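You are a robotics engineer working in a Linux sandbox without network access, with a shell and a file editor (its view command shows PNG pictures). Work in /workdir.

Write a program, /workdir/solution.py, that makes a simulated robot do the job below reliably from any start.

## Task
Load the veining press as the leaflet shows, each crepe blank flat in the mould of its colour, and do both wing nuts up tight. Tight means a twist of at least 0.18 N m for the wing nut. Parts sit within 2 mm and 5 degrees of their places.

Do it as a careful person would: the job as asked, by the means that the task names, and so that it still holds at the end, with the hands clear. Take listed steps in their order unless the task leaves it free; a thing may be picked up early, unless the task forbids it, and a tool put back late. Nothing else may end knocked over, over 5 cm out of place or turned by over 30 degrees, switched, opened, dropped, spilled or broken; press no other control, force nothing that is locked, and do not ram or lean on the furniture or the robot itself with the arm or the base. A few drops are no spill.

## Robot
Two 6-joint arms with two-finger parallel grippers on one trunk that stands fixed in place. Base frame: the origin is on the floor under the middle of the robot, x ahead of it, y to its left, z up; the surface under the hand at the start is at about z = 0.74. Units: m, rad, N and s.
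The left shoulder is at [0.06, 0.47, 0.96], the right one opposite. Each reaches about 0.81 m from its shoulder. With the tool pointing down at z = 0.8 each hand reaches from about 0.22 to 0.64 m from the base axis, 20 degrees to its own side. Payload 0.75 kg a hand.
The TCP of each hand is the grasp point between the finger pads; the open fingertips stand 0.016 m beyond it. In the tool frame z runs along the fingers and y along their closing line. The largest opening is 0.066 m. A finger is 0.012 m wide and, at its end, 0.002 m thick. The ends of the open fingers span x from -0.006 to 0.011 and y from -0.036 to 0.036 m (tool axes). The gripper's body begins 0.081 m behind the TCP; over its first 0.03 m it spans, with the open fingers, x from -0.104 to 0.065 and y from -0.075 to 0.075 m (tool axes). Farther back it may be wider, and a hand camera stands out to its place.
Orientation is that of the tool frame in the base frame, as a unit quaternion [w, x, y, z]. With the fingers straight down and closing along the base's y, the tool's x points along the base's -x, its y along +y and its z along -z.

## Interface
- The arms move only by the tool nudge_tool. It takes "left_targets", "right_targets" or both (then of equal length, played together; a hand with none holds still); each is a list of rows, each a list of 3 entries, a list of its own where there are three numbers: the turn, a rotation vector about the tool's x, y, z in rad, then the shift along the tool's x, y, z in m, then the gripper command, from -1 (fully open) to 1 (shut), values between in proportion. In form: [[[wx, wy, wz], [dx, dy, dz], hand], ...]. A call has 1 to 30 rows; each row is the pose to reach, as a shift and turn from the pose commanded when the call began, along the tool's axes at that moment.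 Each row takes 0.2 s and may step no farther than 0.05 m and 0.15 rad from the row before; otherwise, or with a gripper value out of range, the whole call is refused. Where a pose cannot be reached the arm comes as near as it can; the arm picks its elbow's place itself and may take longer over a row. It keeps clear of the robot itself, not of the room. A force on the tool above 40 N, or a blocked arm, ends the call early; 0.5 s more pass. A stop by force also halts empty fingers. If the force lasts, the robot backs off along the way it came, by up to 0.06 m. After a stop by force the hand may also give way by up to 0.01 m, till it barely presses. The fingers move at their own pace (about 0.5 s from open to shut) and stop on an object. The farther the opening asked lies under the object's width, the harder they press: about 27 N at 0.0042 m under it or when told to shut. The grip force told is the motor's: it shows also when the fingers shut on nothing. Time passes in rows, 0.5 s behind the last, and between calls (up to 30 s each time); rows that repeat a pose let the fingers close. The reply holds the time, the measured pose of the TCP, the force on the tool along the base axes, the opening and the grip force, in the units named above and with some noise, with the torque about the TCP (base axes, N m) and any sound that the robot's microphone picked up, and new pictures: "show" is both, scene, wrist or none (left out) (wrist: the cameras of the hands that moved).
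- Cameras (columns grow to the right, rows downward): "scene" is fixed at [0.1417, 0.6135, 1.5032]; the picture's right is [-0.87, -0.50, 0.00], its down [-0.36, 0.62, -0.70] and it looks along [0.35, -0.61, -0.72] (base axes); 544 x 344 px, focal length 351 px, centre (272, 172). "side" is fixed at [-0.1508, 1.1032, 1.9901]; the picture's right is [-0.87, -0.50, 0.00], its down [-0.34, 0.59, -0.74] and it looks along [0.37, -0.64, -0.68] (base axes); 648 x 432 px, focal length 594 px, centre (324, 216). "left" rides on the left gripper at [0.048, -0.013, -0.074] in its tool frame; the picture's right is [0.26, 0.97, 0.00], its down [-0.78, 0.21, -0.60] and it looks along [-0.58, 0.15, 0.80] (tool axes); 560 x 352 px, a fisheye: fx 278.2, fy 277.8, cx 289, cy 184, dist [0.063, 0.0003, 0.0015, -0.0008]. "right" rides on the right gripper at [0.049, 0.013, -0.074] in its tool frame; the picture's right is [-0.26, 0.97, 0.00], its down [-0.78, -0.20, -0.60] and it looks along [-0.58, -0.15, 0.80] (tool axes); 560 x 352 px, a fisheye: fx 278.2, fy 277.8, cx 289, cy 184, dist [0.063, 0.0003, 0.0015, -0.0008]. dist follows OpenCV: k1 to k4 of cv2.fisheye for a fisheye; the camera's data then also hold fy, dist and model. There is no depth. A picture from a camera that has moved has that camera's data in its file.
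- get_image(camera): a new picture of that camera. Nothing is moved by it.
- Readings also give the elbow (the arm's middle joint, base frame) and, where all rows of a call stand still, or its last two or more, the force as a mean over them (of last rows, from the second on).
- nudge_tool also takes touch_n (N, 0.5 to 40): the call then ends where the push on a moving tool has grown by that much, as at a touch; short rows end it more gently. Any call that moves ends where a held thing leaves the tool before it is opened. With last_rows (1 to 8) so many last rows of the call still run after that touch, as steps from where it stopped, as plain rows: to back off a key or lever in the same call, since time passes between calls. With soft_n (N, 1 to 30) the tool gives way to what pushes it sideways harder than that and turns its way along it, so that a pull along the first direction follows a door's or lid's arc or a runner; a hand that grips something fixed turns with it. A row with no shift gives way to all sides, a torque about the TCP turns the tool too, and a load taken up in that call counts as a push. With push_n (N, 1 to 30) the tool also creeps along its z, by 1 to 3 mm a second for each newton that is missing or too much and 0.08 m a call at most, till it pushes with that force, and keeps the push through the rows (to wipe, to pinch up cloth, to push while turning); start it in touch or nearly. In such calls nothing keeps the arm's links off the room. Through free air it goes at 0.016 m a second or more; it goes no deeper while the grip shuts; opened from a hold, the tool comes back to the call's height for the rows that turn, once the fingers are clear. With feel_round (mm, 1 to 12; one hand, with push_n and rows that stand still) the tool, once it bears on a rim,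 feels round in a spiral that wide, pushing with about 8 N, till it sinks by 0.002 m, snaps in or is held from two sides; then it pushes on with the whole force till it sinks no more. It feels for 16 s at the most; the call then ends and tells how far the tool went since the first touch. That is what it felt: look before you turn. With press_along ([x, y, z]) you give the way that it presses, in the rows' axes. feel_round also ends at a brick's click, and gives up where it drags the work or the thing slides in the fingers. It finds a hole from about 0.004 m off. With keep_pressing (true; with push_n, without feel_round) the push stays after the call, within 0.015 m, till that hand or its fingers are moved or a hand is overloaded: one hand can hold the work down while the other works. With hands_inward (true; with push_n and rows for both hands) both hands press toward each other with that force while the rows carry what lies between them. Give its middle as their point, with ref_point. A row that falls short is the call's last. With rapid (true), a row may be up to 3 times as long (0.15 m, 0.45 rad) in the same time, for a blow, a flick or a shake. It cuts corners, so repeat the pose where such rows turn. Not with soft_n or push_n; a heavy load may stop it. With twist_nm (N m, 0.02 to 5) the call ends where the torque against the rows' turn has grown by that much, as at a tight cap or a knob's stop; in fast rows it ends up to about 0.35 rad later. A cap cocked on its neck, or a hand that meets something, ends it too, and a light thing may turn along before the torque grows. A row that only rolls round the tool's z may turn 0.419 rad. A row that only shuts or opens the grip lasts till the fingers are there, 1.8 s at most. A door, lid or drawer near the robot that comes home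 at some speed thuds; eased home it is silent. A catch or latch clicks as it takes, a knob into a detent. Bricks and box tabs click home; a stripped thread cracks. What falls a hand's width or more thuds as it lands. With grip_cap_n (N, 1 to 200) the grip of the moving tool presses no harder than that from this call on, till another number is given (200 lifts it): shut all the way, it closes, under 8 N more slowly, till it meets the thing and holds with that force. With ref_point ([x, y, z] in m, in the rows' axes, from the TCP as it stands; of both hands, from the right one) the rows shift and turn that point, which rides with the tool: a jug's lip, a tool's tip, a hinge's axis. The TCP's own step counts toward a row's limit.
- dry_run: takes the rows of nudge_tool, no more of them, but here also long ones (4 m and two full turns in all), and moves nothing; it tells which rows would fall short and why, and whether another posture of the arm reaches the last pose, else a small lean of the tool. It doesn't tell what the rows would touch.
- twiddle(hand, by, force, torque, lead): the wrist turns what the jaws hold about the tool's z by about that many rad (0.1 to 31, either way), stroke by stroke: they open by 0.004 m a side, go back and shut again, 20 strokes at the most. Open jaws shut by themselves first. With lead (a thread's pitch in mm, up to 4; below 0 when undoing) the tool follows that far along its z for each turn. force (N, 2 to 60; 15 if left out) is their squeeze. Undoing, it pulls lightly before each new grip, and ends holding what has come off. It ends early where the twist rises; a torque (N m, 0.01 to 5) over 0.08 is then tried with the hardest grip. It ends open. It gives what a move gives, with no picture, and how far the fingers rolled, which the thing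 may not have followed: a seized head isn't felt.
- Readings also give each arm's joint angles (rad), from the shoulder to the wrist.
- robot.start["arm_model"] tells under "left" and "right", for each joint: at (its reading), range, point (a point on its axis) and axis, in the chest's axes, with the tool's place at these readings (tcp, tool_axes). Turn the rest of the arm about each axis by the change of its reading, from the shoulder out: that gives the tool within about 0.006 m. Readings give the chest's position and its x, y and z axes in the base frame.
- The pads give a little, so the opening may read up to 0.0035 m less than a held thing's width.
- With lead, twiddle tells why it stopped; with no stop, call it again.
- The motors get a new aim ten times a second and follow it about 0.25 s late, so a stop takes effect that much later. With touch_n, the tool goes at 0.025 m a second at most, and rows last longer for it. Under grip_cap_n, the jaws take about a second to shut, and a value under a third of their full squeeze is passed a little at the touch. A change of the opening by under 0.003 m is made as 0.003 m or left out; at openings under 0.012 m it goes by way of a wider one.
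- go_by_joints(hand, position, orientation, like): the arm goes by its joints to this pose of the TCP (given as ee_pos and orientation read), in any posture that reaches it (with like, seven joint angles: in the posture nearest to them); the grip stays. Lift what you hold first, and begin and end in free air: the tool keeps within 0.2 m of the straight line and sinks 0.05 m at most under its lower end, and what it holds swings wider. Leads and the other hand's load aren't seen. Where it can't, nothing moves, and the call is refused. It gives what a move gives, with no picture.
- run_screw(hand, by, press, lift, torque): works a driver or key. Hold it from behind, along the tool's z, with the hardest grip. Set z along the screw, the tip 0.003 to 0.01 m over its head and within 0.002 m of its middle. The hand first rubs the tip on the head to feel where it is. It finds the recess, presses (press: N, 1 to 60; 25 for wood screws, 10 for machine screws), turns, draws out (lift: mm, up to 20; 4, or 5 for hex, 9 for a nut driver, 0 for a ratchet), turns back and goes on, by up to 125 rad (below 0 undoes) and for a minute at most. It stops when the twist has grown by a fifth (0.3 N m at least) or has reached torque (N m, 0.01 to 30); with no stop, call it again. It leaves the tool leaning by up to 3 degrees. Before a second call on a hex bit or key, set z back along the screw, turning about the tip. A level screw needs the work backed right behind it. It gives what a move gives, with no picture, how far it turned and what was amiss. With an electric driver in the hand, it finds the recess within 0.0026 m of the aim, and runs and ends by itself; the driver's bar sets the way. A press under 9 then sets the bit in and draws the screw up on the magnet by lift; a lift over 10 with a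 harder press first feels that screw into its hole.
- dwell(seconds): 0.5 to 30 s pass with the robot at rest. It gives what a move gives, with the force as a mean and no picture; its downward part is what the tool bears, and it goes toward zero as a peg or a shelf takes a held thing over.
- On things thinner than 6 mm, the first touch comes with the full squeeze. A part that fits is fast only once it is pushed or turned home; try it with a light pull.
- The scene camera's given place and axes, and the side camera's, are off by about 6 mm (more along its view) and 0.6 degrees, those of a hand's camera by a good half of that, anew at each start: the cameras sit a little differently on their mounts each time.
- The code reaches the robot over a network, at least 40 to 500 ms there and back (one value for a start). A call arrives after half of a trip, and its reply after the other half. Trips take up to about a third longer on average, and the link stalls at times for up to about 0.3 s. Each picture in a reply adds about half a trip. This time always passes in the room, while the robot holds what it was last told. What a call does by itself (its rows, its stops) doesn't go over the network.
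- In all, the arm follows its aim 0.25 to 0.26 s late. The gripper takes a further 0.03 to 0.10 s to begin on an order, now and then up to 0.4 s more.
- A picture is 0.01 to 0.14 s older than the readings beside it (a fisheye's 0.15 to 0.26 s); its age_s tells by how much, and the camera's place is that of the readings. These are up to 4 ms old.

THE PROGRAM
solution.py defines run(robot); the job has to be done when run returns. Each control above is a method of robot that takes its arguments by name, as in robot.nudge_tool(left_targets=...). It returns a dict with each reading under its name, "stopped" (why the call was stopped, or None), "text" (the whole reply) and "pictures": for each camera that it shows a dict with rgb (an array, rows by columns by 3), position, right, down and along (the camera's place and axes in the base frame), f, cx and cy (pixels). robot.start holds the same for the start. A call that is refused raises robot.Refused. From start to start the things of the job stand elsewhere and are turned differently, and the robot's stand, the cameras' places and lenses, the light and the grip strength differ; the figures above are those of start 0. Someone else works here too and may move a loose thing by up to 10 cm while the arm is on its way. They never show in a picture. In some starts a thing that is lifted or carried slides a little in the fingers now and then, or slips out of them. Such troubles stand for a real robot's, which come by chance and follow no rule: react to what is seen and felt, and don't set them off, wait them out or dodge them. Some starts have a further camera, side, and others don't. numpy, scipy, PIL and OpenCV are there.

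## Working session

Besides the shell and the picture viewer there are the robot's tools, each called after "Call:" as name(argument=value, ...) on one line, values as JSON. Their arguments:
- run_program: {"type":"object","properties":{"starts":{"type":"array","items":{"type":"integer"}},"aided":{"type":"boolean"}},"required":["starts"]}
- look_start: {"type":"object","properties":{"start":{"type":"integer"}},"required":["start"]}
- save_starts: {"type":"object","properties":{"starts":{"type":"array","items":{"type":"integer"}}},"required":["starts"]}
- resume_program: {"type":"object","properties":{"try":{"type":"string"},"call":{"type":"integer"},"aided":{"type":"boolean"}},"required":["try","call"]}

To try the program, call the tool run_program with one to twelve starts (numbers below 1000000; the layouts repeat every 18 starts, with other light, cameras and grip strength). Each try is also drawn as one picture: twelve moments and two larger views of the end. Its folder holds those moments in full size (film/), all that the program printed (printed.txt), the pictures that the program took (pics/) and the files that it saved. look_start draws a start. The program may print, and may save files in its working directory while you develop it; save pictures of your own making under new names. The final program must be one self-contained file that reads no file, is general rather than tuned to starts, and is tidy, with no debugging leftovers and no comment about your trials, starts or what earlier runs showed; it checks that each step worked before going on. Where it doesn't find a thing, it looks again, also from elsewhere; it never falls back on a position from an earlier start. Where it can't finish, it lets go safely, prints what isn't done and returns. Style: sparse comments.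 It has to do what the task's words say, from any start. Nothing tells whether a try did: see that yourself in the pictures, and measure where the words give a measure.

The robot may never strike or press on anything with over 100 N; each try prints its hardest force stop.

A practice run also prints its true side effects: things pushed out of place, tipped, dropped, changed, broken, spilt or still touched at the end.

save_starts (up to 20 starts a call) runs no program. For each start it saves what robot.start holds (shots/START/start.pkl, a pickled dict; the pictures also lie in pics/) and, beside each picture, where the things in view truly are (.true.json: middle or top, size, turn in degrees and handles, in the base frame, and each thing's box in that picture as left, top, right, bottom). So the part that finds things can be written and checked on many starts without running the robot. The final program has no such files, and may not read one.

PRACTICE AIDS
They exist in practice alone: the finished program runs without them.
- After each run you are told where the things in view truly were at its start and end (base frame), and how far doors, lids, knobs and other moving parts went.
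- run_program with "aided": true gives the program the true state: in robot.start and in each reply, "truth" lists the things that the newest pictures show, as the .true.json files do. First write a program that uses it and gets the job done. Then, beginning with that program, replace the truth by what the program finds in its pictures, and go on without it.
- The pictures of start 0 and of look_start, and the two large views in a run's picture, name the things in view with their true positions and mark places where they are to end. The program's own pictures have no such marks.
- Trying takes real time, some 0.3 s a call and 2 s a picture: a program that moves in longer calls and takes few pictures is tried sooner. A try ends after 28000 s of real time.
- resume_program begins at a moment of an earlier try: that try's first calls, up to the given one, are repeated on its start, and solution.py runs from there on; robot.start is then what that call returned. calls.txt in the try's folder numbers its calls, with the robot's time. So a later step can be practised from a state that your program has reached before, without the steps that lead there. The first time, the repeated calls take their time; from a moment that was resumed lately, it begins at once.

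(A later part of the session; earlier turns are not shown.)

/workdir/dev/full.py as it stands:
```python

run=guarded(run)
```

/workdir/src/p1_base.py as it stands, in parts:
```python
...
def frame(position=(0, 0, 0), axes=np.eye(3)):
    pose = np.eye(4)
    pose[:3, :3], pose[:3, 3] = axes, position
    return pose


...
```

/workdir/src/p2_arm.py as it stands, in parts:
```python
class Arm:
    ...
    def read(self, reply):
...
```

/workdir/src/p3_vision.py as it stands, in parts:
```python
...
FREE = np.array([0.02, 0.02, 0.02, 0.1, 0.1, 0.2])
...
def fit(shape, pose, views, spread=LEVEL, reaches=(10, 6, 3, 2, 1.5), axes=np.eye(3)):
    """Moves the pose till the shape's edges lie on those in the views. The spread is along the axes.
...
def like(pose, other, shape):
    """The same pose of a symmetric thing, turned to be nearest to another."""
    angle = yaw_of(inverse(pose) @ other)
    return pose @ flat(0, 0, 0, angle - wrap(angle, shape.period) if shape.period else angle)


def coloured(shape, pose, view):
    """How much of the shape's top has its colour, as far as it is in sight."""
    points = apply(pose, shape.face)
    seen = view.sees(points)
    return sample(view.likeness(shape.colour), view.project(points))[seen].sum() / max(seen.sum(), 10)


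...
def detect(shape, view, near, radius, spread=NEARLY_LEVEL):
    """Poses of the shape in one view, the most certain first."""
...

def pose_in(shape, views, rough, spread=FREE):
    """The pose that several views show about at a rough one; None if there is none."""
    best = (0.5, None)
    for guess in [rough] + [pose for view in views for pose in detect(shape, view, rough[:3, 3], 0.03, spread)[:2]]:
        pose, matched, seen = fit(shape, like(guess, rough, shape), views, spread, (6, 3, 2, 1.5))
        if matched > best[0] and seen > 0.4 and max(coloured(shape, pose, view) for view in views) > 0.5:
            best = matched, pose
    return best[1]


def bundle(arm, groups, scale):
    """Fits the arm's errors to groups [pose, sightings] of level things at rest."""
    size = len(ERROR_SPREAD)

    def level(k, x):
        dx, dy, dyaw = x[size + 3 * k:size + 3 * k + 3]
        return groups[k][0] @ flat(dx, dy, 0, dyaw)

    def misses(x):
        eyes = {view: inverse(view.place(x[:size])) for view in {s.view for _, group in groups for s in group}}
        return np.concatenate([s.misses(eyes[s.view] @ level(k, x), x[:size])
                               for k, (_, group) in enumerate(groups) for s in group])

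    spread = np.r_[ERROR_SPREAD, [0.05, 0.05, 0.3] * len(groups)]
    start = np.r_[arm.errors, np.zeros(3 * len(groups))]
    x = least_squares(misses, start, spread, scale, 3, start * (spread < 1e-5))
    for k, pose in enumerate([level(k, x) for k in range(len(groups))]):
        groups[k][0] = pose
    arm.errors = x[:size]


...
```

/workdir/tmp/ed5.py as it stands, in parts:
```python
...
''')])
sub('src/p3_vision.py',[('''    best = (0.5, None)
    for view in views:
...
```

```bash
cd /workdir; cat src/p7_nuts.py src/p8_job.py
```

```text
# ---------------------------------------------------------------- standing the nuts up and doing them up

# Pairs of points by which a nut can be pinched.
SPAN, HUB, ENDS, *SLANTS = 1e-3 * np.array([[[-19.4, 0, 16], [19.4, 0, 16]], [[0, -8, 7], [0, 8, 7]], [[0, 0, 0], [0, 0, 12]],
                                            [[-8, 0, 0], [18.4, 0, 21]], [[8, 0, 0], [-18.4, 0, 21]]])


def jaw_gap(seat):
    """An opening that clears a nut which is to sit so in the hand."""
    return min(2 * abs(apply(seat, NUT.hull)[:, 1]).max() + 0.009, WIDEST)


def nut_seat(pose, pair, side, skew, pitch, share=1.0, depth=0.008):
    """A grip on a nut as it lies. The fingertips go so far past the lower of the points, or down to what it lies on."""
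    start, end = apply(pose, pair)
    line = side * unit(end - start)
    axes = pointing(np.arctan2(-line[0], line[1]) + skew, pitch, share * np.arcsin(line[2]))
    low = max(min(start[2], end[2]) - depth, apply(pose, NUT.hull)[:, 2].min())
    height = low + 0.006 * abs(axes[2, 0]) + np.linalg.norm(end - start) / 2 * abs(axes[2, 1])
    middle = (start + end) / 2
    return inverse(frame(middle + ((height - middle[2]) / axes[2, 2] - FINGERTIP) * axes[:, 2], axes)) @ pose


def left_tipped(seat):
    """How far from upright a nut so held must be left, as the hand can't lean farther over the table."""
    return np.arccos(-seat[2, 2]) - (0.93 if seat[0, 2] < 0 else 0.75)


def nut_grips(pose):
    """Grips for moving a nut, each with its risk and the width that it pinches at least."""
    for pair, risk in ((SPAN, 0), (HUB, 0), (ENDS, 0.3), (SLANTS[0], 0.6), (SLANTS[1], 0.6)):
        start, end = apply(pose, pair)
        rise, width = abs(unit(end - start)[2]), 0.8 * np.linalg.norm((end - start)[:2])
        for skew, pitch, side, share, depth in itertools.product(
                (0, 0.15, -0.15, 0.3, -0.3, 0.45, -0.45), np.arange(-0.7, 0.95, 0.1), (1, -1), (1, 0.5), (0.008, 0.003)):
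            if rise < 0.65:
                slant = 0.6 * abs(pitch) + 5 * rise * (1 - share) + 2 * max(rise - 0.35, 0)
                yield risk + slant + 3 * abs(skew) - 20 * depth, nut_seat(pose, pair, side, skew, pitch, share, depth), width


HUB_SEATS = [grasp_seat(yaw, 0, 0, (0, 0, 0.003)) for yaw in (0, np.pi)]
HUB_GAP, TURNING_GAP, MOST_TIPPED = 0.03, 0.052, 0.6
THREAD_PITCH, WASHER, STROKE_END = 0.00125, 0.003, 2.7
TIGHT, TIGHT_ENOUGH = 0.35, 0.25


class Fastening(Handling):
    """The wing nuts."""

    idle_torque = 0.1

    def setting_down(self, arm, nut, seat, goals, most):
        """The tool's pose that leaves a held nut at one of some goals, or tipped from it by as little as need be."""
        blocks, gap = self.blocks(nut), jaw_gap(seat)
        for tipped in np.arange(0, most, 0.05):
            for goal in goals:
                tool = goal @ inverse(seat)
                tool = turned(tool, tipped * unit(np.cross(tool[:3, 2], -Z) + 1e-9), apply(goal, NUT.middle))
                lowest = min(apply(tool @ seat, NUT.hull)[:, 2].min(), apply(tool, fingertips(gap))[:, 2].min())
                tool = shifted(tool, (TABLE - lowest) * Z)
                if self.feasible(arm, tool, gap, blocks):
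                    return tool
        return None

    def lying_places(self, arm, spots, blocks):
        """Poses of a lying nut from which it is easily stood up, also if it lands somewhat turned."""
        options = []
        for x, y, _ in spots[:5]:
            goals = [flat(x, y, TABLE + HUB_RADIUS, yaw) @ frame(axes=turn(1.5 * X)) for yaw in np.arange(16) * np.pi / 8]
            seats = [min((nut_seat(goal, SPAN, side, 0, pitch) for side in (1, -1) for pitch in (-0.2, 0.2)), key=left_tipped) for goal in goals]
            hard = np.array([not self.feasible(arm, goal @ inverse(seat), jaw_gap(seat), blocks) for goal, seat in zip(goals, seats)], int)
            options += zip(sum(np.roll(hard, k) * (3 - abs(k)) for k in range(-2, 3)), goals)
        return [goal @ flat(0, 0, 0, yaw) for goal in cheapest_first(options)[:12] for yaw in (0, np.pi)]

    def put_aside(self, arm):
        """Stands a held nut up on a spare spot, or lays it there so that this can be done next."""
        nut, seat = arm.held
        if nut not in NUTS:
            return super().put_aside(arm)
        spots = self.spare_spots(arm, 0.045)
        upright = [flat(*spot, yaw) for spot in spots for yaw in np.arange(16) * np.pi / 8]
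        tool = self.setting_down(arm, nut, seat, upright, MOST_TIPPED + 0.1)
        if tool is None:
            tool = self.setting_down(arm, nut, seat, self.lying_places(arm, spots, self.blocks()), 1.6)
        if tool is None:
            raise Trouble("there is no room to put a wing nut down")
        self.travel(arm, shifted(tool, 0.02 * Z))
        arm.line(shifted(tool, 0.004 * Z))
        arm.settle(shifted(tool, 0.004 * Z), 0.001, tries=3, height=1)
        arm.line(shifted(tool, -0.001 * Z), 0.003)
        self.loose[nut] = arm.pose @ seat
        self.release(arm, jaw_gap(seat))

    def shift_nut(self, arm, nut):
        pose, blocks = self.loose[nut], self.blocks(nut)
        grips = cheapest_first((risk + (max(left_tipped(seat) - 0.45, 0) * 3 if left_tipped(seat) < MOST_TIPPED else 0.9)
                                + self.random.uniform(0, 0.05), (seat, width)) for risk, seat, width in nut_grips(pose))
        seat, width = next((g for g in grips if self.feasible(arm, pose @ inverse(g[0]), jaw_gap(g[0]), blocks)), (None, None))
        if seat is None:
            raise Trouble("a wing nut can't be taken as it lies")
        self.pick(arm, nut, pose, seat, jaw_gap(seat), 7, width)
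        self.put_aside(arm)

    def stand_nut(self, arm, nut):
        """Gets a nut upright to where it can be taken from straight above. Returns its pose and the grip."""
        for _ in range(5):
            pose = self.locate(arm, nut)
            level = flat(*pose[:3, 3], yaw_of(pose))
            seats = sorted(HUB_SEATS, key=lambda seat: abs(arm.joints(level @ inverse(seat))[5]))
            seat = self.choose_seat(arm, nut, level, seats, HUB_GAP) if tilt_of(pose) < 0.12 else None
            if seat is not None:
                return level, seat
            self.shift_nut(arm, nut)
        raise Trouble("a wing nut would not stand")

    def start_nut(self, arm, stud):
        """Sets a nut on a stud and gives it its first turn."""
        nut = NUTS[stud]
        self.drag_press()
        self.pick(arm, nut, *self.stand_nut(arm, nut), HUB_GAP, 200)
        places = [flat(*STUDS[stud, :2], self.stack + WASHER, yaw) for yaw in np.arange(0, 2 * np.pi, 0.1)]
        place = min(places, key=lambda place: abs(arm.joints(self.press @ place @ inverse(arm.held[1]))[5] + 2.6))
        self.thread(arm, place, 0.008)
        arm.push(7)
        arm.roll(STROKE_END - arm.goal[5], 0.2)
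        arm.push(0)
        self.bare.remove(stud)
        self.release(arm, TURNING_GAP)

    def nut_on_stud(self, arm, stud):
        """The pose of the nut on a stud. If there is none, the stud counts as bare again."""
        for attempt in range(3):
            if attempt:
                self.locate_top(arm)
            rough = self.press @ frame(STUDS[stud] + (self.stack + WASHER + 0.003) * Z)
            pose = upright_nut(self.nut_views(arm, apply(rough, NUT.middle)), rough, 0.02, np.arange(16) * np.pi / 16, 0.005)
            if pose is not None and -0.006 < pose[2, 3] - rough[2, 3] < 0.012:
                self.press = shifted(self.press, (pose - rough)[:3, 3] * [1, 1, 0])
                return pose
        self.bare.append(stud)
        self.loose[NUTS[stud]] = flat(*rough[:2, 3], TABLE, 0)
        raise Trouble("a wing nut is not on its stud")

    @staticmethod
    def turning_grasp(arm, pose):
        """The grip on an upright nut's hub that leaves the most room to turn clockwise."""
        grasps = [grasp for seat in HUB_SEATS for grasp in [pose @ inverse(seat)] if arm.reaches(grasp, 0.02)]
        if not grasps:
            raise Trouble("a stud is out of reach")
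        return min(grasps, key=lambda grasp: arm.joints(grasp)[5])

    def reach_round(self, arm, pose):
        """Lowers the open fingers about a nut on its stud."""
        grasp = self.turning_grasp(arm, pose)
        self.take_turn(arm)
        arm.grip(TURNING_GAP)
        self.travel(arm, shifted(grasp, 0.03 * Z))
        arm.line(shifted(grasp, 0.001 * Z))

    def take_hold(self, arm, pose, force):
        """Centres the open fingers on the nut between them, grips it and presses. Returns its pose."""
        now = upright_nut([self.snap(arm)], pose, 0.006, np.linspace(-0.3, 0.3, 7), 1e-5)
        if now is None:
            raise Trouble("a wing nut is not between the fingers")
        grasp = min((now @ inverse(seat) for seat in HUB_SEATS), key=lambda grasp: apart(grasp, arm.pose)[1])
        arm.settle(grasp, 0.0007, tries=4)
        arm.grip(0)
        if abs(arm.opening - 0.015) > 0.003:
            raise Trouble("the fingers missed the hub of a wing nut")
        arm.push(force)
        self.press = shifted(self.press, (now - pose)[:3, 3] * [1, 1, 0])
        return now

    def run_down(self, arm, pose):
        """Turns a nut stroke by stroke. Returns whether it has met resistance."""
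        self.reach_round(arm, pose)
        for _ in range(16):
            pose = self.take_hold(arm, pose, 7)
            angle = STROKE_END - arm.goal[5]
            free = arm.roll(angle, 0.2, twist_nm=0.15)
            if free:
                self.idle_torque = (self.idle_torque + np.clip(arm.torque, 0, 0.2)) / 2
            else:
                arm.aim = arm.q.copy()
            arm.push(0)
            arm.grip(TURNING_GAP)
            if not free:
                break
            pose = pose @ flat(0, 0, -THREAD_PITCH * angle / (2 * np.pi), -angle)
            pose[2, 3] = max(pose[2, 3], TABLE + self.stack + WASHER)
            arm.roll(-np.pi)
        arm.line(shifted(arm.pose, 0.035 * Z))
        arm.resync()
        arm.grip(WIDEST)
        return not free

    def tighten(self, arm, pose):
        """Turns a seated nut on in small steps. Returns whether it is tight."""
        self.reach_round(arm, pose)
        self.take_hold(arm, pose, 13)
        most = 0
        for _ in range(16):
            arm.roll(0.07)
            most = max(most, arm.torque - self.idle_torque)
            if most > TIGHT:
                break
        arm.push(0)
        self.release(arm, TURNING_GAP)
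        return most > TIGHT_ENOUGH

    def do_up(self, arm, stud, seated=False):
        for _ in range(6):
            pose = self.nut_on_stud(arm, stud)
            if not seated or pose[2, 3] > TABLE + self.stack + WASHER + 0.0025:
                seated = self.run_down(arm, pose)
            elif self.tighten(arm, pose):
                return
            else:
                seated = False
        raise Trouble("a wing nut would not go tight")

# ---------------------------------------------------------------- the job

def plate_seats():
    return cheapest_first(
        (abs(pitch + 0.05) + 4 * abs(slope) + 12 * abs(shift) + depth, grasp_seat(yaw, pitch, slope, (shift, 0, depth * 0.003)))
        for yaw in (0, np.pi) for pitch in np.arange(-0.3, 0.31, 0.1) for slope in np.arange(-0.36, 0.37, 0.03)
        for shift in (0, 0.015, -0.015) for depth in (-1, 0, 0.7))


def blank_seats():
    return cheapest_first(
        (abs(pitch) + 3 * abs(skew) + 100 * depth,
         grasp_seat(yaw + skew, pitch, 0, (0.005 * np.sin(pitch) + 0.008 * abs(skew) * np.sign(pitch)) * heading(yaw + skew) + depth * Z))
        for yaw in (0, np.pi) for skew in np.arange(-0.5, 0.51, 0.1) for pitch in np.arange(-0.7, 0.71, 0.05) for depth in (-0.002, 0.0006))


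def washer_seats():
    return cheapest_first(
        (abs(pitch) + 0.1 * abs(yaw) + depth / 2, grasp_seat(yaw, pitch, 0, (0, 0, depth * 0.0025)))
        for yaw in np.arange(-3, 3.1, 0.25) for pitch in np.arange(-0.7, 0.71, 0.1) for depth in (-1, 0.4))


def lies_at(shape, pose, place, beside, above, angle):
    off = inverse(place) @ like(pose, place, shape)
    return np.hypot(*off[:2, 3]) < beside and abs(off[2, 3]) < above and np.linalg.norm(rotvec(off)) < angle


class Job(Fastening):
    board_home = None

    def survey_right(self):
        """Calibrates the right arm on the blank board and the press, and notes what lies on its side."""
        arm = self.right
        for each in self.arms:
            each.resync()
        self.peer(arm, frame((0.36, -0.28, 1.0), pointing(0)))
        board, = self.calibrate(arm, [BOARD], BOARD_SIDE)
        self.board = self.board_home = like(board, flat(0, 0, 0, -np.pi / 2), BOARD)
        self.press, = self.calibrate(arm, [PRESS], MIDDLE, 7)
        for shape, spot in zip([LEAF_BLANK, PETAL_BLANK, *WASHERS], STANDS):
            self.loose[shape] = self.board @ frame(spot)

    def note_nuts(self):
        """They are in the way of the next steps. One that isn't seen now is looked for again later."""
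        for nut in NUTS:
            with contextlib.suppress(NotFound):
                self.locate(self.right, nut)

    def survey_left(self):
        """Calibrates the left arm on the moulds and the press, and brings it into the right one's frame."""
        arm, moulds = self.left, [PETAL_MOULD, LEAF_MOULD, COVER_MOULD]
        self.locate_top(self.right)
        self.peer(arm, frame((0.36, 0.28, 1.0), pointing(0)))
        poses = self.calibrate(arm, moulds, RACK_SIDE)
        shift = self.press[:3, 3] - self.calibrate(arm, [PRESS], self.press[:3, 3], 7)[0][:3, 3]
        if np.linalg.norm(shift) > 0.025:
            raise Trouble("the press has been moved")
        arm.errors[MOUNT][:3] += shift
        for group in arm.groups:
            group[0] = shifted(group[0], shift)
        petal, leaf, cover = (shifted(pose, shift) for pose in poses)
        self.loose.update(zip(moulds, (petal, leaf, cover)))
        self.loose[PRESSURE_PLATE] = blend(petal, like(leaf, petal, LEAF_MOULD), 0.5)
        self.rack = flat(*(petal + cover)[:2, 3] / 2, TABLE, yaw_of(leaf))

    def bring_press(self):
        self.drag_press(0.008)
        for arm in (self.left, self.right):
            self.press, = self.calibrate(arm, [PRESS], self.press[:3, 3], 7)

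    def bring_board(self):
        for _ in range(3):
            self.locate_board()
            toward = (self.right.shoulder - apply(self.board, STANDS[0])) * [1, 1, 0]
            if np.linalg.norm(toward) < 0.61:
                return
            self.drag_board(unit(toward) * (np.linalg.norm(toward) - 0.585))

    def return_board(self):
        self.locate_board()
        for _ in range(2):
            if apart(self.board, self.board_home)[0] > 0.025:
                self.drag_board(self.board_home[:3, 3] - self.board[:3, 3])

    def fetch(self, arm, shape, seats, opening, force, places):
        """Picks a measured thing up. Returns the one of its places in the press's frame that it can be brought to."""
        self.drag_press()
        pose, goals = self.loose[shape], [self.press @ place for place in places]
        seat = self.choose_seat(arm, shape, pose, seats, opening, goals)
        if seat is None:
            seat = self.choose_seat(arm, shape, pose, seats, opening)
        if seat is None:
            raise Trouble(f"the {shape.name} can't be taken as it lies")
        self.pick(arm, shape, pose, seat, opening, force)
        goal = self.placing(arm, shape, arm.held[1], goals)
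        if goal is None:
            raise Trouble(f"the {shape.name} can't be brought to its place as it is held")
        return inverse(self.press) @ goal

    def slip_on(self, arm, shape, seats, opening, places):
        """Puts a plate or a washer over the studs and sees that it lies on the stack."""
        def seated():
            return lies_at(shape, self.locate(arm, shape), self.press @ places[0], 0.008, 0.0025, 0.15)

        if not seated():
            place = self.fetch(arm, shape, seats, opening, 200, places)
            self.thread(arm, place, 0.008 if shape.period else 0.007)
            arm.line(self.release_pose(shape, arm.held[1], self.press @ place, TABLE + self.stack), 0.006)
            self.loose[shape] = self.press @ place
            self.release(arm, opening)
            if not seated():
                raise Trouble(f"the {shape.name} does not lie on the stack")
        del self.loose[shape]

    def stack_plate(self, shape):
        self.slip_on(self.left, shape, plate_seats(), WIDEST, [flat(0, 0, self.stack, yaw) for yaw in (0, np.pi)])
        self.stack, self.top = self.stack + PLATE, shape

    def put_washer(self, stud):
        places = [flat(*STUDS[stud, :2], self.stack, yaw) for yaw in np.arange(0, 6.2, 0.3)]
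        self.slip_on(self.right, WASHERS[stud], washer_seats(), 0.04, places)
        self.washered.append(stud)

    def in_mould(self, arm, shape):
        """A blank's place in the uppermost mould and its pose there, if any, from the same pictures."""
        rough = self.press @ frame((0, 0, self.stack - PLATE))
        views = self.close_views(arm, self.top, rough, 3)
        mould = pose_in(self.top, views, rough)
        if mould is None:
            self.locate_top(arm)
            raise Trouble(f"the {self.top.name} is not where it was")
        place = shifted(flat(*mould[:3, 3], yaw_of(mould)), (PLATE - POCKET) * Z)
        return place, pose_in(shape, views, place)

    def drop_blank(self, arm, shape):
        places = [flat(0, 0, self.stack - POCKET, yaw) for yaw in (0, np.pi)]
        place = self.fetch(arm, shape, blank_seats(), 0.042, 5, places)
        self.locate_top(arm)
        goal = self.press @ place
        self.travel(arm, shifted(goal, 0.025 * Z) @ inverse(arm.held[1]))
        for height in (0.006, 0.0):
            self.snap(arm)
            low = shifted(self.release_pose(shape, arm.held[1], goal, TABLE + self.stack), height * Z)
            arm.line(low)
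            arm.settle(low, 0.0005 + height / 5, [arm.held[1][:3, 3]], 8, 0.4)
        self.note(goal, arm)
        self.loose[shape] = goal
        self.release(arm, 0.042)

    def slide_blank(self, arm, shape, pose, place):
        """Moves a blank under two fingertips."""
        level = flat(*pose[:3, 3], yaw_of(pose))
        seats = [grasp_seat(yaw, 0, 0, shape.height * Z) for yaw in (np.pi / 2, -np.pi / 2)]
        seat = min(seats, key=lambda seat: abs(arm.joints(level @ inverse(seat))[5]))
        touch = level @ inverse(seat)
        arm.grip(0.036)
        self.travel(arm, shifted(touch, 0.07 * Z))
        arm.line(shifted(touch, 0.004 * Z))
        arm.settle(shifted(touch, 0.003 * Z), 0.001, tries=3)
        arm.line(touch, 0.003)
        arm.push(4)
        goal = flat(*place[:2, 3], level[2, 3], yaw_of(place)) @ inverse(level) @ arm.pose
        arm.settle(goal, 0.0004, fingertips(0.036)[:2], 6, 0.3)
        arm.push(0)
        arm.line(shifted(arm.pose, 0.005 * Z), 0.003)
        arm.line(self.raised(arm, arm.target, OVER_STUDS))
        arm.grip(WIDEST)

    def lay_blank(self, shape):
        arm, pocket = self.right, self.press @ frame((0, 0, self.stack - POCKET))
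        if not lies_at(shape, self.locate(arm, shape), pocket, 0.02, 0.006, 0.5):
            self.drop_blank(arm, shape)
        lead = np.zeros(3)
        for attempt in range(8):
            place, pose = self.in_mould(arm, shape)
            if pose is None or not lies_at(shape, pose, place, 0.02, 0.006, 0.5):
                break
            if lies_at(shape, pose, place, 0.0011 + 0.00004 * attempt, 0.002, 0.06):
                del self.loose[shape]
                return
            if attempt:
                lead += 0.7 * np.clip(place[:3, 3] - pose[:3, 3], -0.002, 0.002)
            self.slide_blank(arm, shape, pose, shifted(place, lead))
        raise Trouble(f"the {shape.name} does not lie flat in the middle of its mould")

    def put_nut(self, stud):
        if stud in self.bare:
            self.start_nut(self.right, stud)
        self.do_up(self.right, stud)

    def check_nut(self, stud):
        self.do_up(self.right, stud, True)

    def persist(self, step, *things):
        """Does a step, and again with empty hands whenever it goes wrong. Returns whether it is done."""
        for attempt in range(8):
            try:
                if attempt:
                    self.clear_hands()
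                step(*things)
                return True
            except Exception as trouble:
                print(f"Trouble: {trouble}")
        return False

    def clear_hands(self):
        for arm in self.arms:
            if arm not in self.parked:
                self.recover(arm)

    def withdraw(self):
        self.clear_hands()
        for arm in self.arms:
            self.park(arm)


def run(robot):
    job = Job(robot)
    steps = [("survey of the blank board", job.survey_right),
             ("survey of the wing nuts", job.note_nuts),
             ("survey of the moulds", job.survey_left),
             ("press within reach", job.bring_press),
             ("blanks within reach", job.bring_board),
             ("leaf mould", job.stack_plate, LEAF_MOULD),
             ("leaf blank", job.lay_blank, LEAF_BLANK),
             ("petal mould", job.stack_plate, PETAL_MOULD),
             ("petal blank", job.lay_blank, PETAL_BLANK),
             ("cover mould", job.stack_plate, COVER_MOULD),
             ("pressure plate", job.stack_plate, PRESSURE_PLATE),
             ("first washer", job.put_washer, 0),
             ("second washer", job.put_washer, 1),
             ("first wing nut", job.put_nut, 0),
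             ("second wing nut", job.put_nut, 1),
             ("check of the first wing nut", job.check_nut, 0),
             ("blank board back in its place", job.return_board)]
    while steps and job.persist(*steps[0][1:]):
        steps.pop(0)
    if not job.persist(job.withdraw):
        steps.append(("hands clear",))
    print("Not done: " + ", ".join(step[0] for step in steps) if steps else "Done.")
```

```bash
cd /workdir; cat tmp/sub.py tmp/last.sh; cp -r src tmp/src_ctx8a; python3 - <<'E'
import sys;sys.path.insert(0,'tmp')
s=open('src/p3_vision.py').read()
old=s[s.index('def pose_in('):s.index('def bundle(')]
new='''def pose_in(shape, views, rough, spread=FREE):
    """The pose that several views show about at a rough one; None if there is none."""
    def better(best, guess):
        pose, matched, seen = fit(shape, guess, views, spread, (6, 3, 2, 1.5))
        good = matched > best[0] and seen > 0.4 and max(coloured(shape, pose, view) for view in views) > 0.5
        return (matched, pose) if good else best

    guesses = [like(pose, rough, shape) for view in views for pose in detect(shape, view, rough[:3, 3], 0.03, spread)[:2]]
    matched, pose = functools.reduce(better, [rough] + guesses, (0.5, None))
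    if shape.length > 0.1 and matched < 0.85:
        slid = [(rough if pose is None else pose) @ frame(step * 0.005 * X) for step in (1, -1, 2, -2, 3, -3)]
        matched, pose = functools.reduce(better, slid, (matched, pose))
    return pose


'''
open('src/p3_vision.py','w').write(s.replace(old,new))
E
./build.sh dev/dbg.py dev/setup.py dev/full.py; nproc; free -g | head -2
```

```text
def sub(f,pairs):
    s=open(f).read()
    for a,b in pairs:
        assert s.count(a)==1,(f,a,s.count(a))
        s=s.replace(a,b)
    open(f,'w').write(s)
def between(f,start,end,new):
    s=open(f).read();i=s.index(start);j=s.index(end,i+1) if end else len(s)
    open(f,'w').write(s[:i]+new+s[j:])
ls -d /workdir/runs/*| tail -${1:-1}
2
               total        used        free      shared  buff/cache   available
Mem:               3           0           3           0           0           3
```

Call:
run_program(starts=[0,1,2,3,4,5], aided=true)

```text
start 0: the program ran to its end; ended at 2907 s after 1454 calls; force stops 0; side effects: none; picture: runs/055_start0/film.png
truly, at the start (base frame, m): veining press base middle [0.572, 0.012, 0.788], turned 27.0 degrees; leaf mould middle [0.555, 0.334, 0.773], turned -81.0 degrees; wired leaf blank middle [0.673, -0.246, 0.767], turned -100.0 degrees; petal mould middle [0.405, 0.311, 0.773], turned -81.0 degrees; wired petal blank middle [0.609, -0.234, 0.767], turned -100.0 degrees; cover mould middle [0.63, 0.346, 0.773], turned -81.0 degrees; pressure plate middle [0.48, 0.322, 0.773], turned -81.0 degrees; thick washer middle [0.487, -0.152, 0.767], turned -100.0 degrees; thick washer middle [0.466, -0.27, 0.767], turned -100.0 degrees; wing nut middle [0.637, -0.146, 0.766], turned -91.0 degrees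; wing nut middle [0.545, -0.324, 0.766], turned 115.0 degrees; blank board middle [0.575, -0.228, 0.755], turned -100.0 degrees; blue linen napkin middle [0.527, -0.51, 0.76], its own corners [[0.514, -0.512, 0.741], [0.455, -0.566, 0.741], [0.544, -0.542, 0.787], [0.643, -0.487, 0.741]], 16% lying open
truly, at the end (base frame, m): veining press base middle [0.306, -0.026, 0.788], turned -17.0 degrees; leaf mould middle [0.307, -0.026, 0.769], turned 162.0 degrees; wired leaf blank middle [0.308, -0.027, 0.773], turned -17.0 degrees; petal mould middle [0.306, -0.025, 0.783], turned 163.0 degrees; wired petal blank middle [0.307, -0.026, 0.787], turned -17.0 degrees; cover mould middle [0.307, -0.027, 0.797], turned 163.0 degrees; pressure plate middle [0.307, -0.026, 0.811], turned 163.0 degrees; thick washer middle [0.243, -0.006, 0.819], turned 38.0 degrees; thick washer middle [0.369, -0.046, 0.819], turned 55.0 degrees; wing nut middle [0.243, -0.006, 0.831], turned -174.0 degrees; wing nut middle [0.369, -0.046, 0.831], turned 167.0 degrees; mould board middle [0.517, 0.328, 0.753], turned -81.0 degrees; blue linen napkin middle [0.527, -0.51, 0.76], its own corners [[0.514, -0.512, 0.741], [0.455, -0.566, 0.741], [0.544, -0.542, 0.787], [0.643, -0.487, 0.741]], 16% lying open; blank board middle [0.573, -0.228, 0.755], turned -102.0 degrees; yellow t-shirt middle [0.568, 0.668, 0.775], its own corners (two of the hem, then the upper outer ends) [[0.628, 0.693, 0.741], [0.578, 0.646, 0.741], [0.464, 0.68, 0.742], [0.544, 0.708, 0.741]], the middle of its top edge [0.553, 0.689, 0.817], 17% lying open
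Trouble: the left arm was stopped on its way
Trouble: the fingers missed the wing nut
Trouble: the right arm does not reach
Trouble: the fingers missed the wing nut
Trouble: the wing nut is not in the fingers as it was
Trouble: the fingers missed the wing nut
Trouble: the fingers missed the wing nut
Trouble: the fingers missed the wing nut
Trouble: the wing nut is not in the fingers as it was
Trouble: the right arm was stopped on its way
Trouble: the wing nut is not in the fingers as it was
Trouble: the wing nut is not in the fingers as it was
Done.

start 1: the program ran to its end; ended at 2482 s after 1339 calls; force stops 0; side effects: none; picture: runs/055_start1/film.png
truly, at the start (base frame, m): veining press base middle [0.534, 0.103, 0.788], turned -11.0 degrees; leaf mould middle [0.564, 0.377, 0.773], turned -86.0 degrees; wired leaf blank middle [0.682, -0.205, 0.767], turned -90.0 degrees; petal mould middle [0.412, 0.366, 0.773], turned -86.0 degrees; wired petal blank middle [0.617, -0.205, 0.767], turned -90.0 degrees; cover mould middle [0.64, 0.383, 0.773], turned -86.0 degrees; pressure plate middle [0.488, 0.371, 0.773], turned -86.0 degrees; thick washer middle [0.481, -0.145, 0.767], turned -90.0 degrees; thick washer middle [0.482, -0.265, 0.767], turned -90.0 degrees; wing nut middle [0.532, -0.089, 0.75], turned 25.0 degrees; wing nut middle [0.51, -0.302, 0.766], turned -11.0 degrees; blank board middle [0.582, -0.205, 0.755], turned -90.0 degrees; blue linen napkin middle [0.527, -0.51, 0.76], its own corners [[0.515, -0.512, 0.741], [0.455, -0.566, 0.741], [0.544, -0.542, 0.787], [0.643, -0.487, 0.741]], 16% lying open
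truly, at the end (base frame, m): veining press base middle [0.309, -0.02, 0.788], turned -19.0 degrees; leaf mould middle [0.309, -0.02, 0.769], turned 161.0 degrees; wired leaf blank middle [0.312, -0.021, 0.773], turned -19.0 degrees; petal mould middle [0.309, -0.021, 0.783], turned 161.0 degrees; wired petal blank middle [0.311, -0.021, 0.787], turned -19.0 degrees; cover mould middle [0.309, -0.02, 0.797], turned 161.0 degrees; pressure plate middle [0.31, -0.02, 0.811], turned 160.0 degrees; thick washer middle [0.248, 0.001, 0.819], turned 59.0 degrees; thick washer middle [0.372, -0.042, 0.819], turned 58.0 degrees; wing nut middle [0.372, -0.042, 0.831], turned -17.0 degrees; wing nut middle [0.247, 0.002, 0.831], turned 141.0 degrees; mould board middle [0.526, 0.374, 0.753], turned -86.0 degrees; blue linen napkin middle [0.527, -0.51, 0.76], its own corners [[0.515, -0.512, 0.741], [0.455, -0.566, 0.741], [0.544, -0.542, 0.787], [0.643, -0.487, 0.741]], 16% lying open; blank board middle [0.571, -0.203, 0.755], turned -64.0 degrees; yellow t-shirt middle [0.568, 0.668, 0.775], its own corners (two of the hem, then the upper outer ends) [[0.628, 0.693, 0.741], [0.577, 0.646, 0.741], [0.464, 0.68, 0.742], [0.544, 0.708, 0.741]], the middle of its top edge [0.552, 0.689, 0.817], 17% lying open
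Trouble: the fingers missed the wing nut
Trouble: the fingers missed the wing nut
Trouble: a wing nut is not between the fingers
Trouble: a wing nut is not between the fingers
Done.

start 2: the program ran to its end; ended at 1044 s after 496 calls; force stops 0; side effects: none; picture: runs/055_start2/film.png
truly, at the start (base frame, m): veining press base middle [0.496, -0.048, 0.788], turned 35.0 degrees; leaf mould middle [0.598, 0.229, 0.773], turned -87.0 degrees; wired leaf blank middle [0.677, -0.269, 0.767], turned -88.0 degrees; petal mould middle [0.446, 0.221, 0.773], turned -87.0 degrees; wired petal blank middle [0.612, -0.272, 0.767], turned -88.0 degrees; cover mould middle [0.674, 0.233, 0.773], turned -87.0 degrees; pressure plate middle [0.522, 0.225, 0.773], turned -87.0 degrees; thick washer middle [0.474, -0.217, 0.767], turned -88.0 degrees; thick washer middle [0.479, -0.337, 0.767], turned -88.0 degrees; wing nut middle [0.693, -0.334, 0.766], turned -175.0 degrees; wing nut middle [0.541, -0.394, 0.75], turned -179.0 degrees; blank board middle [0.577, -0.273, 0.755], turned -88.0 degrees; mould board middle [0.56, 0.227, 0.753], turned -87.0 degrees; blue linen napkin middle [0.527, -0.56, 0.76], its own corners [[0.514, -0.562, 0.741], [0.455, -0.616, 0.741], [0.544, -0.592, 0.787], [0.643, -0.537, 0.741]], 16% lying open
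truly, at the end (base frame, m): veining press base middle [0.312, -0.033, 0.788], turned -11.0 degrees; leaf mould middle [0.313, -0.034, 0.769], turned 169.0 degrees; wired leaf blank middle [0.314, -0.035, 0.773], turned -11.0 degrees; petal mould middle [0.312, -0.032, 0.783], turned 169.0 degrees; wired petal blank middle [0.371, 0.022, 0.741], turned -9.0 degrees; cover mould middle [0.674, 0.233, 0.773], turned -87.0 degrees; pressure plate middle [0.522, 0.225, 0.773], turned -87.0 degrees; thick washer middle [0.425, -0.231, 0.767], turned -91.0 degrees; thick washer middle [0.422, -0.351, 0.767], turned -91.0 degrees; wing nut middle [0.634, -0.361, 0.766], turned -178.0 degrees; wing nut middle [0.54, -0.407, 0.75], turned -174.0 degrees; blank board middle [0.524, -0.293, 0.755], turned -91.0 degrees; blue linen napkin middle [0.527, -0.56, 0.76], its own corners [[0.514, -0.562, 0.741], [0.455, -0.616, 0.741], [0.544, -0.592, 0.787], [0.643, -0.537, 0.741]], 16% lying open; mould board middle [0.56, 0.227, 0.753], turned -87.0 degrees; yellow t-shirt middle [0.568, 0.618, 0.775], its own corners (two of the hem, then the upper outer ends) [[0.628, 0.643, 0.741], [0.578, 0.596, 0.741], [0.464, 0.63, 0.742], [0.544, 0.658, 0.741]], the middle of its top edge [0.553, 0.639, 0.817], 17% lying open
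Trouble: the right arm was stopped on its way
Trouble: the petal blank can't be taken as it lies
Trouble: the petal blank can't be taken as it lies
Trouble: the petal blank can't be taken as it lies
Trouble: the petal blank can't be taken as it lies
Trouble: the petal blank can't be taken as it lies
Trouble: the petal blank can't be taken as it lies
Trouble: the petal blank can't be taken as it lies
Not done: petal blank, cover mould, pressure plate, first washer, second washer, first wing nut, second wing nut, check of the first wing nut, blank board back in its place

start 3: the program ran to its end; ended at 2288 s after 1249 calls; force stops 0; side effects: none; picture: runs/055_start3/film.png
truly, at the start (base frame, m): veining press base middle [0.501, -0.02, 0.788], turned -9.0 degrees; leaf mould middle [0.571, 0.293, 0.773], turned -73.0 degrees; wired leaf blank middle [0.687, -0.331, 0.767], turned -92.0 degrees; petal mould middle [0.426, 0.248, 0.773], turned -73.0 degrees; wired petal blank middle [0.622, -0.329, 0.767], turned -92.0 degrees; cover mould middle [0.644, 0.316, 0.773], turned -73.0 degrees; pressure plate middle [0.499, 0.27, 0.773], turned -73.0 degrees; thick washer middle [0.489, -0.265, 0.767], turned -92.0 degrees; thick washer middle [0.486, -0.385, 0.767], turned -92.0 degrees; wing nut middle [0.619, -0.454, 0.748], turned 7.0 degrees; wing nut middle [0.556, -0.352, 0.766], turned -143.0 degrees; blank board middle [0.587, -0.328, 0.755], turned -92.0 degrees; blue linen napkin middle [0.527, -0.61, 0.76], its own corners [[0.514, -0.612, 0.741], [0.455, -0.666, 0.741], [0.544, -0.642, 0.787], [0.643, -0.587, 0.741]], 16% lying open; mould board middle [0.535, 0.282, 0.753], turned -73.0 degrees
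truly, at the end (base frame, m): veining press base middle [0.33, -0.009, 0.788], turned -24.0 degrees; leaf mould middle [0.33, -0.009, 0.769], turned 156.0 degrees; wired leaf blank middle [0.331, -0.009, 0.773], turned -24.0 degrees; petal mould middle [0.329, -0.01, 0.783], turned 156.0 degrees; wired petal blank middle [0.331, -0.01, 0.787], turned -24.0 degrees; cover mould middle [0.33, -0.01, 0.797], turned 156.0 degrees; pressure plate middle [0.33, -0.01, 0.811], turned 156.0 degrees; thick washer middle [0.269, 0.017, 0.819], turned 48.0 degrees; thick washer middle [0.39, -0.036, 0.819], turned 27.0 degrees; wing nut middle [0.336, -0.335, 0.748], turned -142.0 degrees; wing nut middle [0.5, -0.363, 0.766], turned -147.0 degrees; blank board middle [0.535, -0.34, 0.755], turned -96.0 degrees; mould board middle [0.535, 0.282, 0.753], turned -73.0 degrees; yellow t-shirt middle [0.568, 0.568, 0.775], its own corners (two of the hem, then the upper outer ends) [[0.628, 0.593, 0.741], [0.578, 0.546, 0.741], [0.464, 0.58, 0.742], [0.544, 0.608, 0.741]], the middle of its top edge [0.553, 0.589, 0.817], 17% lying open; blue linen napkin middle [0.527, -0.61, 0.76], its own corners [[0.514, -0.612, 0.741], [0.455, -0.666, 0.741], [0.544, -0.642, 0.787], [0.643, -0.587, 0.741]], 16% lying open
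Trouble: the left arm was stopped on its way
Trouble: the washer would not go over the studs
Trouble: the fingers missed the wing nut
Trouble: the fingers missed the wing nut
Trouble: the fingers missed the wing nut
Trouble: the fingers missed the wing nut
Trouble: the fingers missed the wing nut
Trouble: the fingers missed the wing nut
Trouble: the fingers missed the wing nut
Trouble: the fingers missed the wing nut
Not done: first wing nut, second wing nut, check of the first wing nut, blank board back in its place

start 4: the program ran to its end; ended at 1095 s after 550 calls; force stops 0; side effects: none; picture: runs/055_start4/film.png
truly, at the start (base frame, m): veining press base middle [0.576, -0.041, 0.788], turned 43.0 degrees; leaf mould middle [0.609, 0.249, 0.773], turned -92.0 degrees; wired leaf blank middle [0.68, -0.314, 0.767], turned -85.0 degrees; petal mould middle [0.457, 0.254, 0.773], turned -92.0 degrees; wired petal blank middle [0.615, -0.319, 0.767], turned -85.0 degrees; cover mould middle [0.685, 0.247, 0.773], turned -92.0 degrees; pressure plate middle [0.533, 0.252, 0.773], turned -92.0 degrees; thick washer middle [0.475, -0.27, 0.767], turned -85.0 degrees; thick washer middle [0.485, -0.389, 0.767], turned -85.0 degrees; wing nut middle [0.602, -0.202, 0.753], turned -124.0 degrees; wing nut middle [0.531, -0.348, 0.766], turned 43.0 degrees; yellow t-shirt middle [0.568, 0.568, 0.775], its own corners (two of the hem, then the upper outer ends) [[0.628, 0.593, 0.741], [0.578, 0.546, 0.741], [0.464, 0.58, 0.742], [0.544, 0.608, 0.741]], the middle of its top edge [0.553, 0.589, 0.817], 17% lying open; blank board middle [0.58, -0.322, 0.755], turned -85.0 degrees; blue linen napkin middle [0.527, -0.61, 0.76], its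 own corners [[0.514, -0.612, 0.741], [0.455, -0.666, 0.741], [0.544, -0.642, 0.787], [0.643, -0.587, 0.741]], 16% lying open
truly, at the end (base frame, m): veining press base middle [0.31, -0.022, 0.788], turned -13.0 degrees; leaf mould middle [0.311, -0.023, 0.769], turned 167.0 degrees; wired leaf blank middle [0.313, -0.023, 0.773], turned -13.0 degrees; petal mould middle [0.31, -0.022, 0.783], turned 167.0 degrees; wired petal blank middle [0.312, -0.022, 0.787], turned -14.0 degrees; cover mould middle [0.685, 0.247, 0.773], turned -92.0 degrees; pressure plate middle [0.533, 0.252, 0.773], turned -92.0 degrees; thick washer middle [0.437, -0.276, 0.767], turned -91.0 degrees; thick washer middle [0.436, -0.396, 0.767], turned -90.0 degrees; wing nut middle [0.6, -0.209, 0.75], turned -124.0 degrees; wing nut middle [0.487, -0.358, 0.766], turned 38.0 degrees; blank board middle [0.536, -0.337, 0.755], turned -90.0 degrees; yellow t-shirt middle [0.568, 0.568, 0.775], its own corners (two of the hem, then the upper outer ends) [[0.628, 0.593, 0.741], [0.578, 0.546, 0.741], [0.464, 0.58, 0.742], [0.544, 0.608, 0.741]], the middle of its top edge [0.553, 0.589, 0.817], 17% lying open; blue linen napkin middle [0.527, -0.61, 0.76], its own corners [[0.514, -0.612, 0.741], [0.455, -0.666, 0.741], [0.544, -0.642, 0.787], [0.643, -0.587, 0.741]], 16% lying open; mould board middle [0.571, 0.251, 0.753], turned -92.0 degrees
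Trouble: the cover mould can't be taken as it lies
Trouble: the cover mould can't be taken as it lies
Trouble: the cover mould can't be taken as it lies
Trouble: the cover mould can't be taken as it lies
Trouble: the cover mould can't be taken as it lies
Trouble: the cover mould can't be taken as it lies
Trouble: the cover mould can't be taken as it lies
Trouble: the cover mould can't be taken as it lies
Not done: cover mould, pressure plate, first washer, second washer, first wing nut, second wing nut, check of the first wing nut, blank board back in its place

start 5: the program ran to its end; ended at 2012 s after 967 calls; force stops 0; side effects: none; picture: runs/055_start5/film.png
truly, at the start (base frame, m): veining press base middle [0.492, -0.022, 0.788], turned -95.0 degrees; leaf mould middle [0.554, 0.249, 0.773], turned -87.0 degrees; wired leaf blank middle [0.681, -0.3, 0.767], turned -93.0 degrees; petal mould middle [0.402, 0.241, 0.773], turned -87.0 degrees; wired petal blank middle [0.616, -0.297, 0.767], turned -93.0 degrees; cover mould middle [0.63, 0.253, 0.773], turned -87.0 degrees; pressure plate middle [0.478, 0.245, 0.773], turned -87.0 degrees; thick washer middle [0.483, -0.231, 0.767], turned -93.0 degrees; thick washer middle [0.478, -0.351, 0.767], turned -93.0 degrees; wing nut middle [0.598, -0.45, 0.748], turned -142.0 degrees; wing nut middle [0.526, -0.377, 0.766], turned -41.0 degrees; blank board middle [0.581, -0.296, 0.755], turned -93.0 degrees; mould board middle [0.516, 0.247, 0.753], turned -87.0 degrees; blue linen napkin middle [0.527, -0.61, 0.76], its own corners [[0.514, -0.612, 0.741], [0.455, -0.666, 0.741], [0.544, -0.642, 0.787], [0.643, -0.587, 0.741]], 16% lying open
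truly, at the end (base frame, m): veining press base middle [0.331, -0.012, 0.788], turned -33.0 degrees; leaf mould middle [0.331, -0.012, 0.769], turned 147.0 degrees; wired leaf blank middle [0.33, -0.011, 0.773], turned 147.0 degrees; petal mould middle [0.331, -0.012, 0.783], turned 147.0 degrees; wired petal blank middle [0.33, -0.012, 0.787], turned 147.0 degrees; cover mould middle [0.331, -0.011, 0.797], turned -33.0 degrees; pressure plate middle [0.332, -0.012, 0.811], turned 147.0 degrees; thick washer middle [0.275, 0.024, 0.819], turned 38.0 degrees; thick washer middle [0.386, -0.047, 0.819], turned 62.0 degrees; wing nut middle [0.395, -0.177, 0.748], turned -164.0 degrees; wing nut middle [0.479, -0.389, 0.766], turned -47.0 degrees; blank board middle [0.54, -0.312, 0.755], turned -99.0 degrees; mould board middle [0.516, 0.247, 0.753], turned -87.0 degrees; yellow t-shirt middle [0.568, 0.568, 0.775], its own corners (two of the hem, then the upper outer ends) [[0.628, 0.593, 0.741], [0.578, 0.546, 0.741], [0.464, 0.58, 0.742], [0.544, 0.608, 0.741]], the middle of its top edge [0.553, 0.589, 0.817], 17% lying open; blue linen napkin middle [0.527, -0.61, 0.76], its own corners [[0.514, -0.612, 0.741], [0.455, -0.666, 0.741], [0.544, -0.642, 0.787], [0.643, -0.587, 0.741]], 16% lying open
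Trouble: the right arm was stopped on its way
Trouble: the leaf blank is no longer where it was
Trouble: the leaf blank is not in the fingers as it was
Trouble: the right arm was stopped on its way
Trouble: the petal blank can't be taken as it lies
Trouble: the wing nut is not in the fingers as it was
Trouble: the wing nut is not in the fingers as it was
Trouble: the wing nut is not in the fingers as it was
Trouble: the wing nut is not in the fingers as it was
Trouble: the right arm was stopped on its way
Trouble: the fingers missed the wing nut
Trouble: the fingers missed the wing nut
Trouble: the fingers missed the wing nut
Not done: first wing nut, second wing nut, check of the first wing nut, blank board back in its place
```

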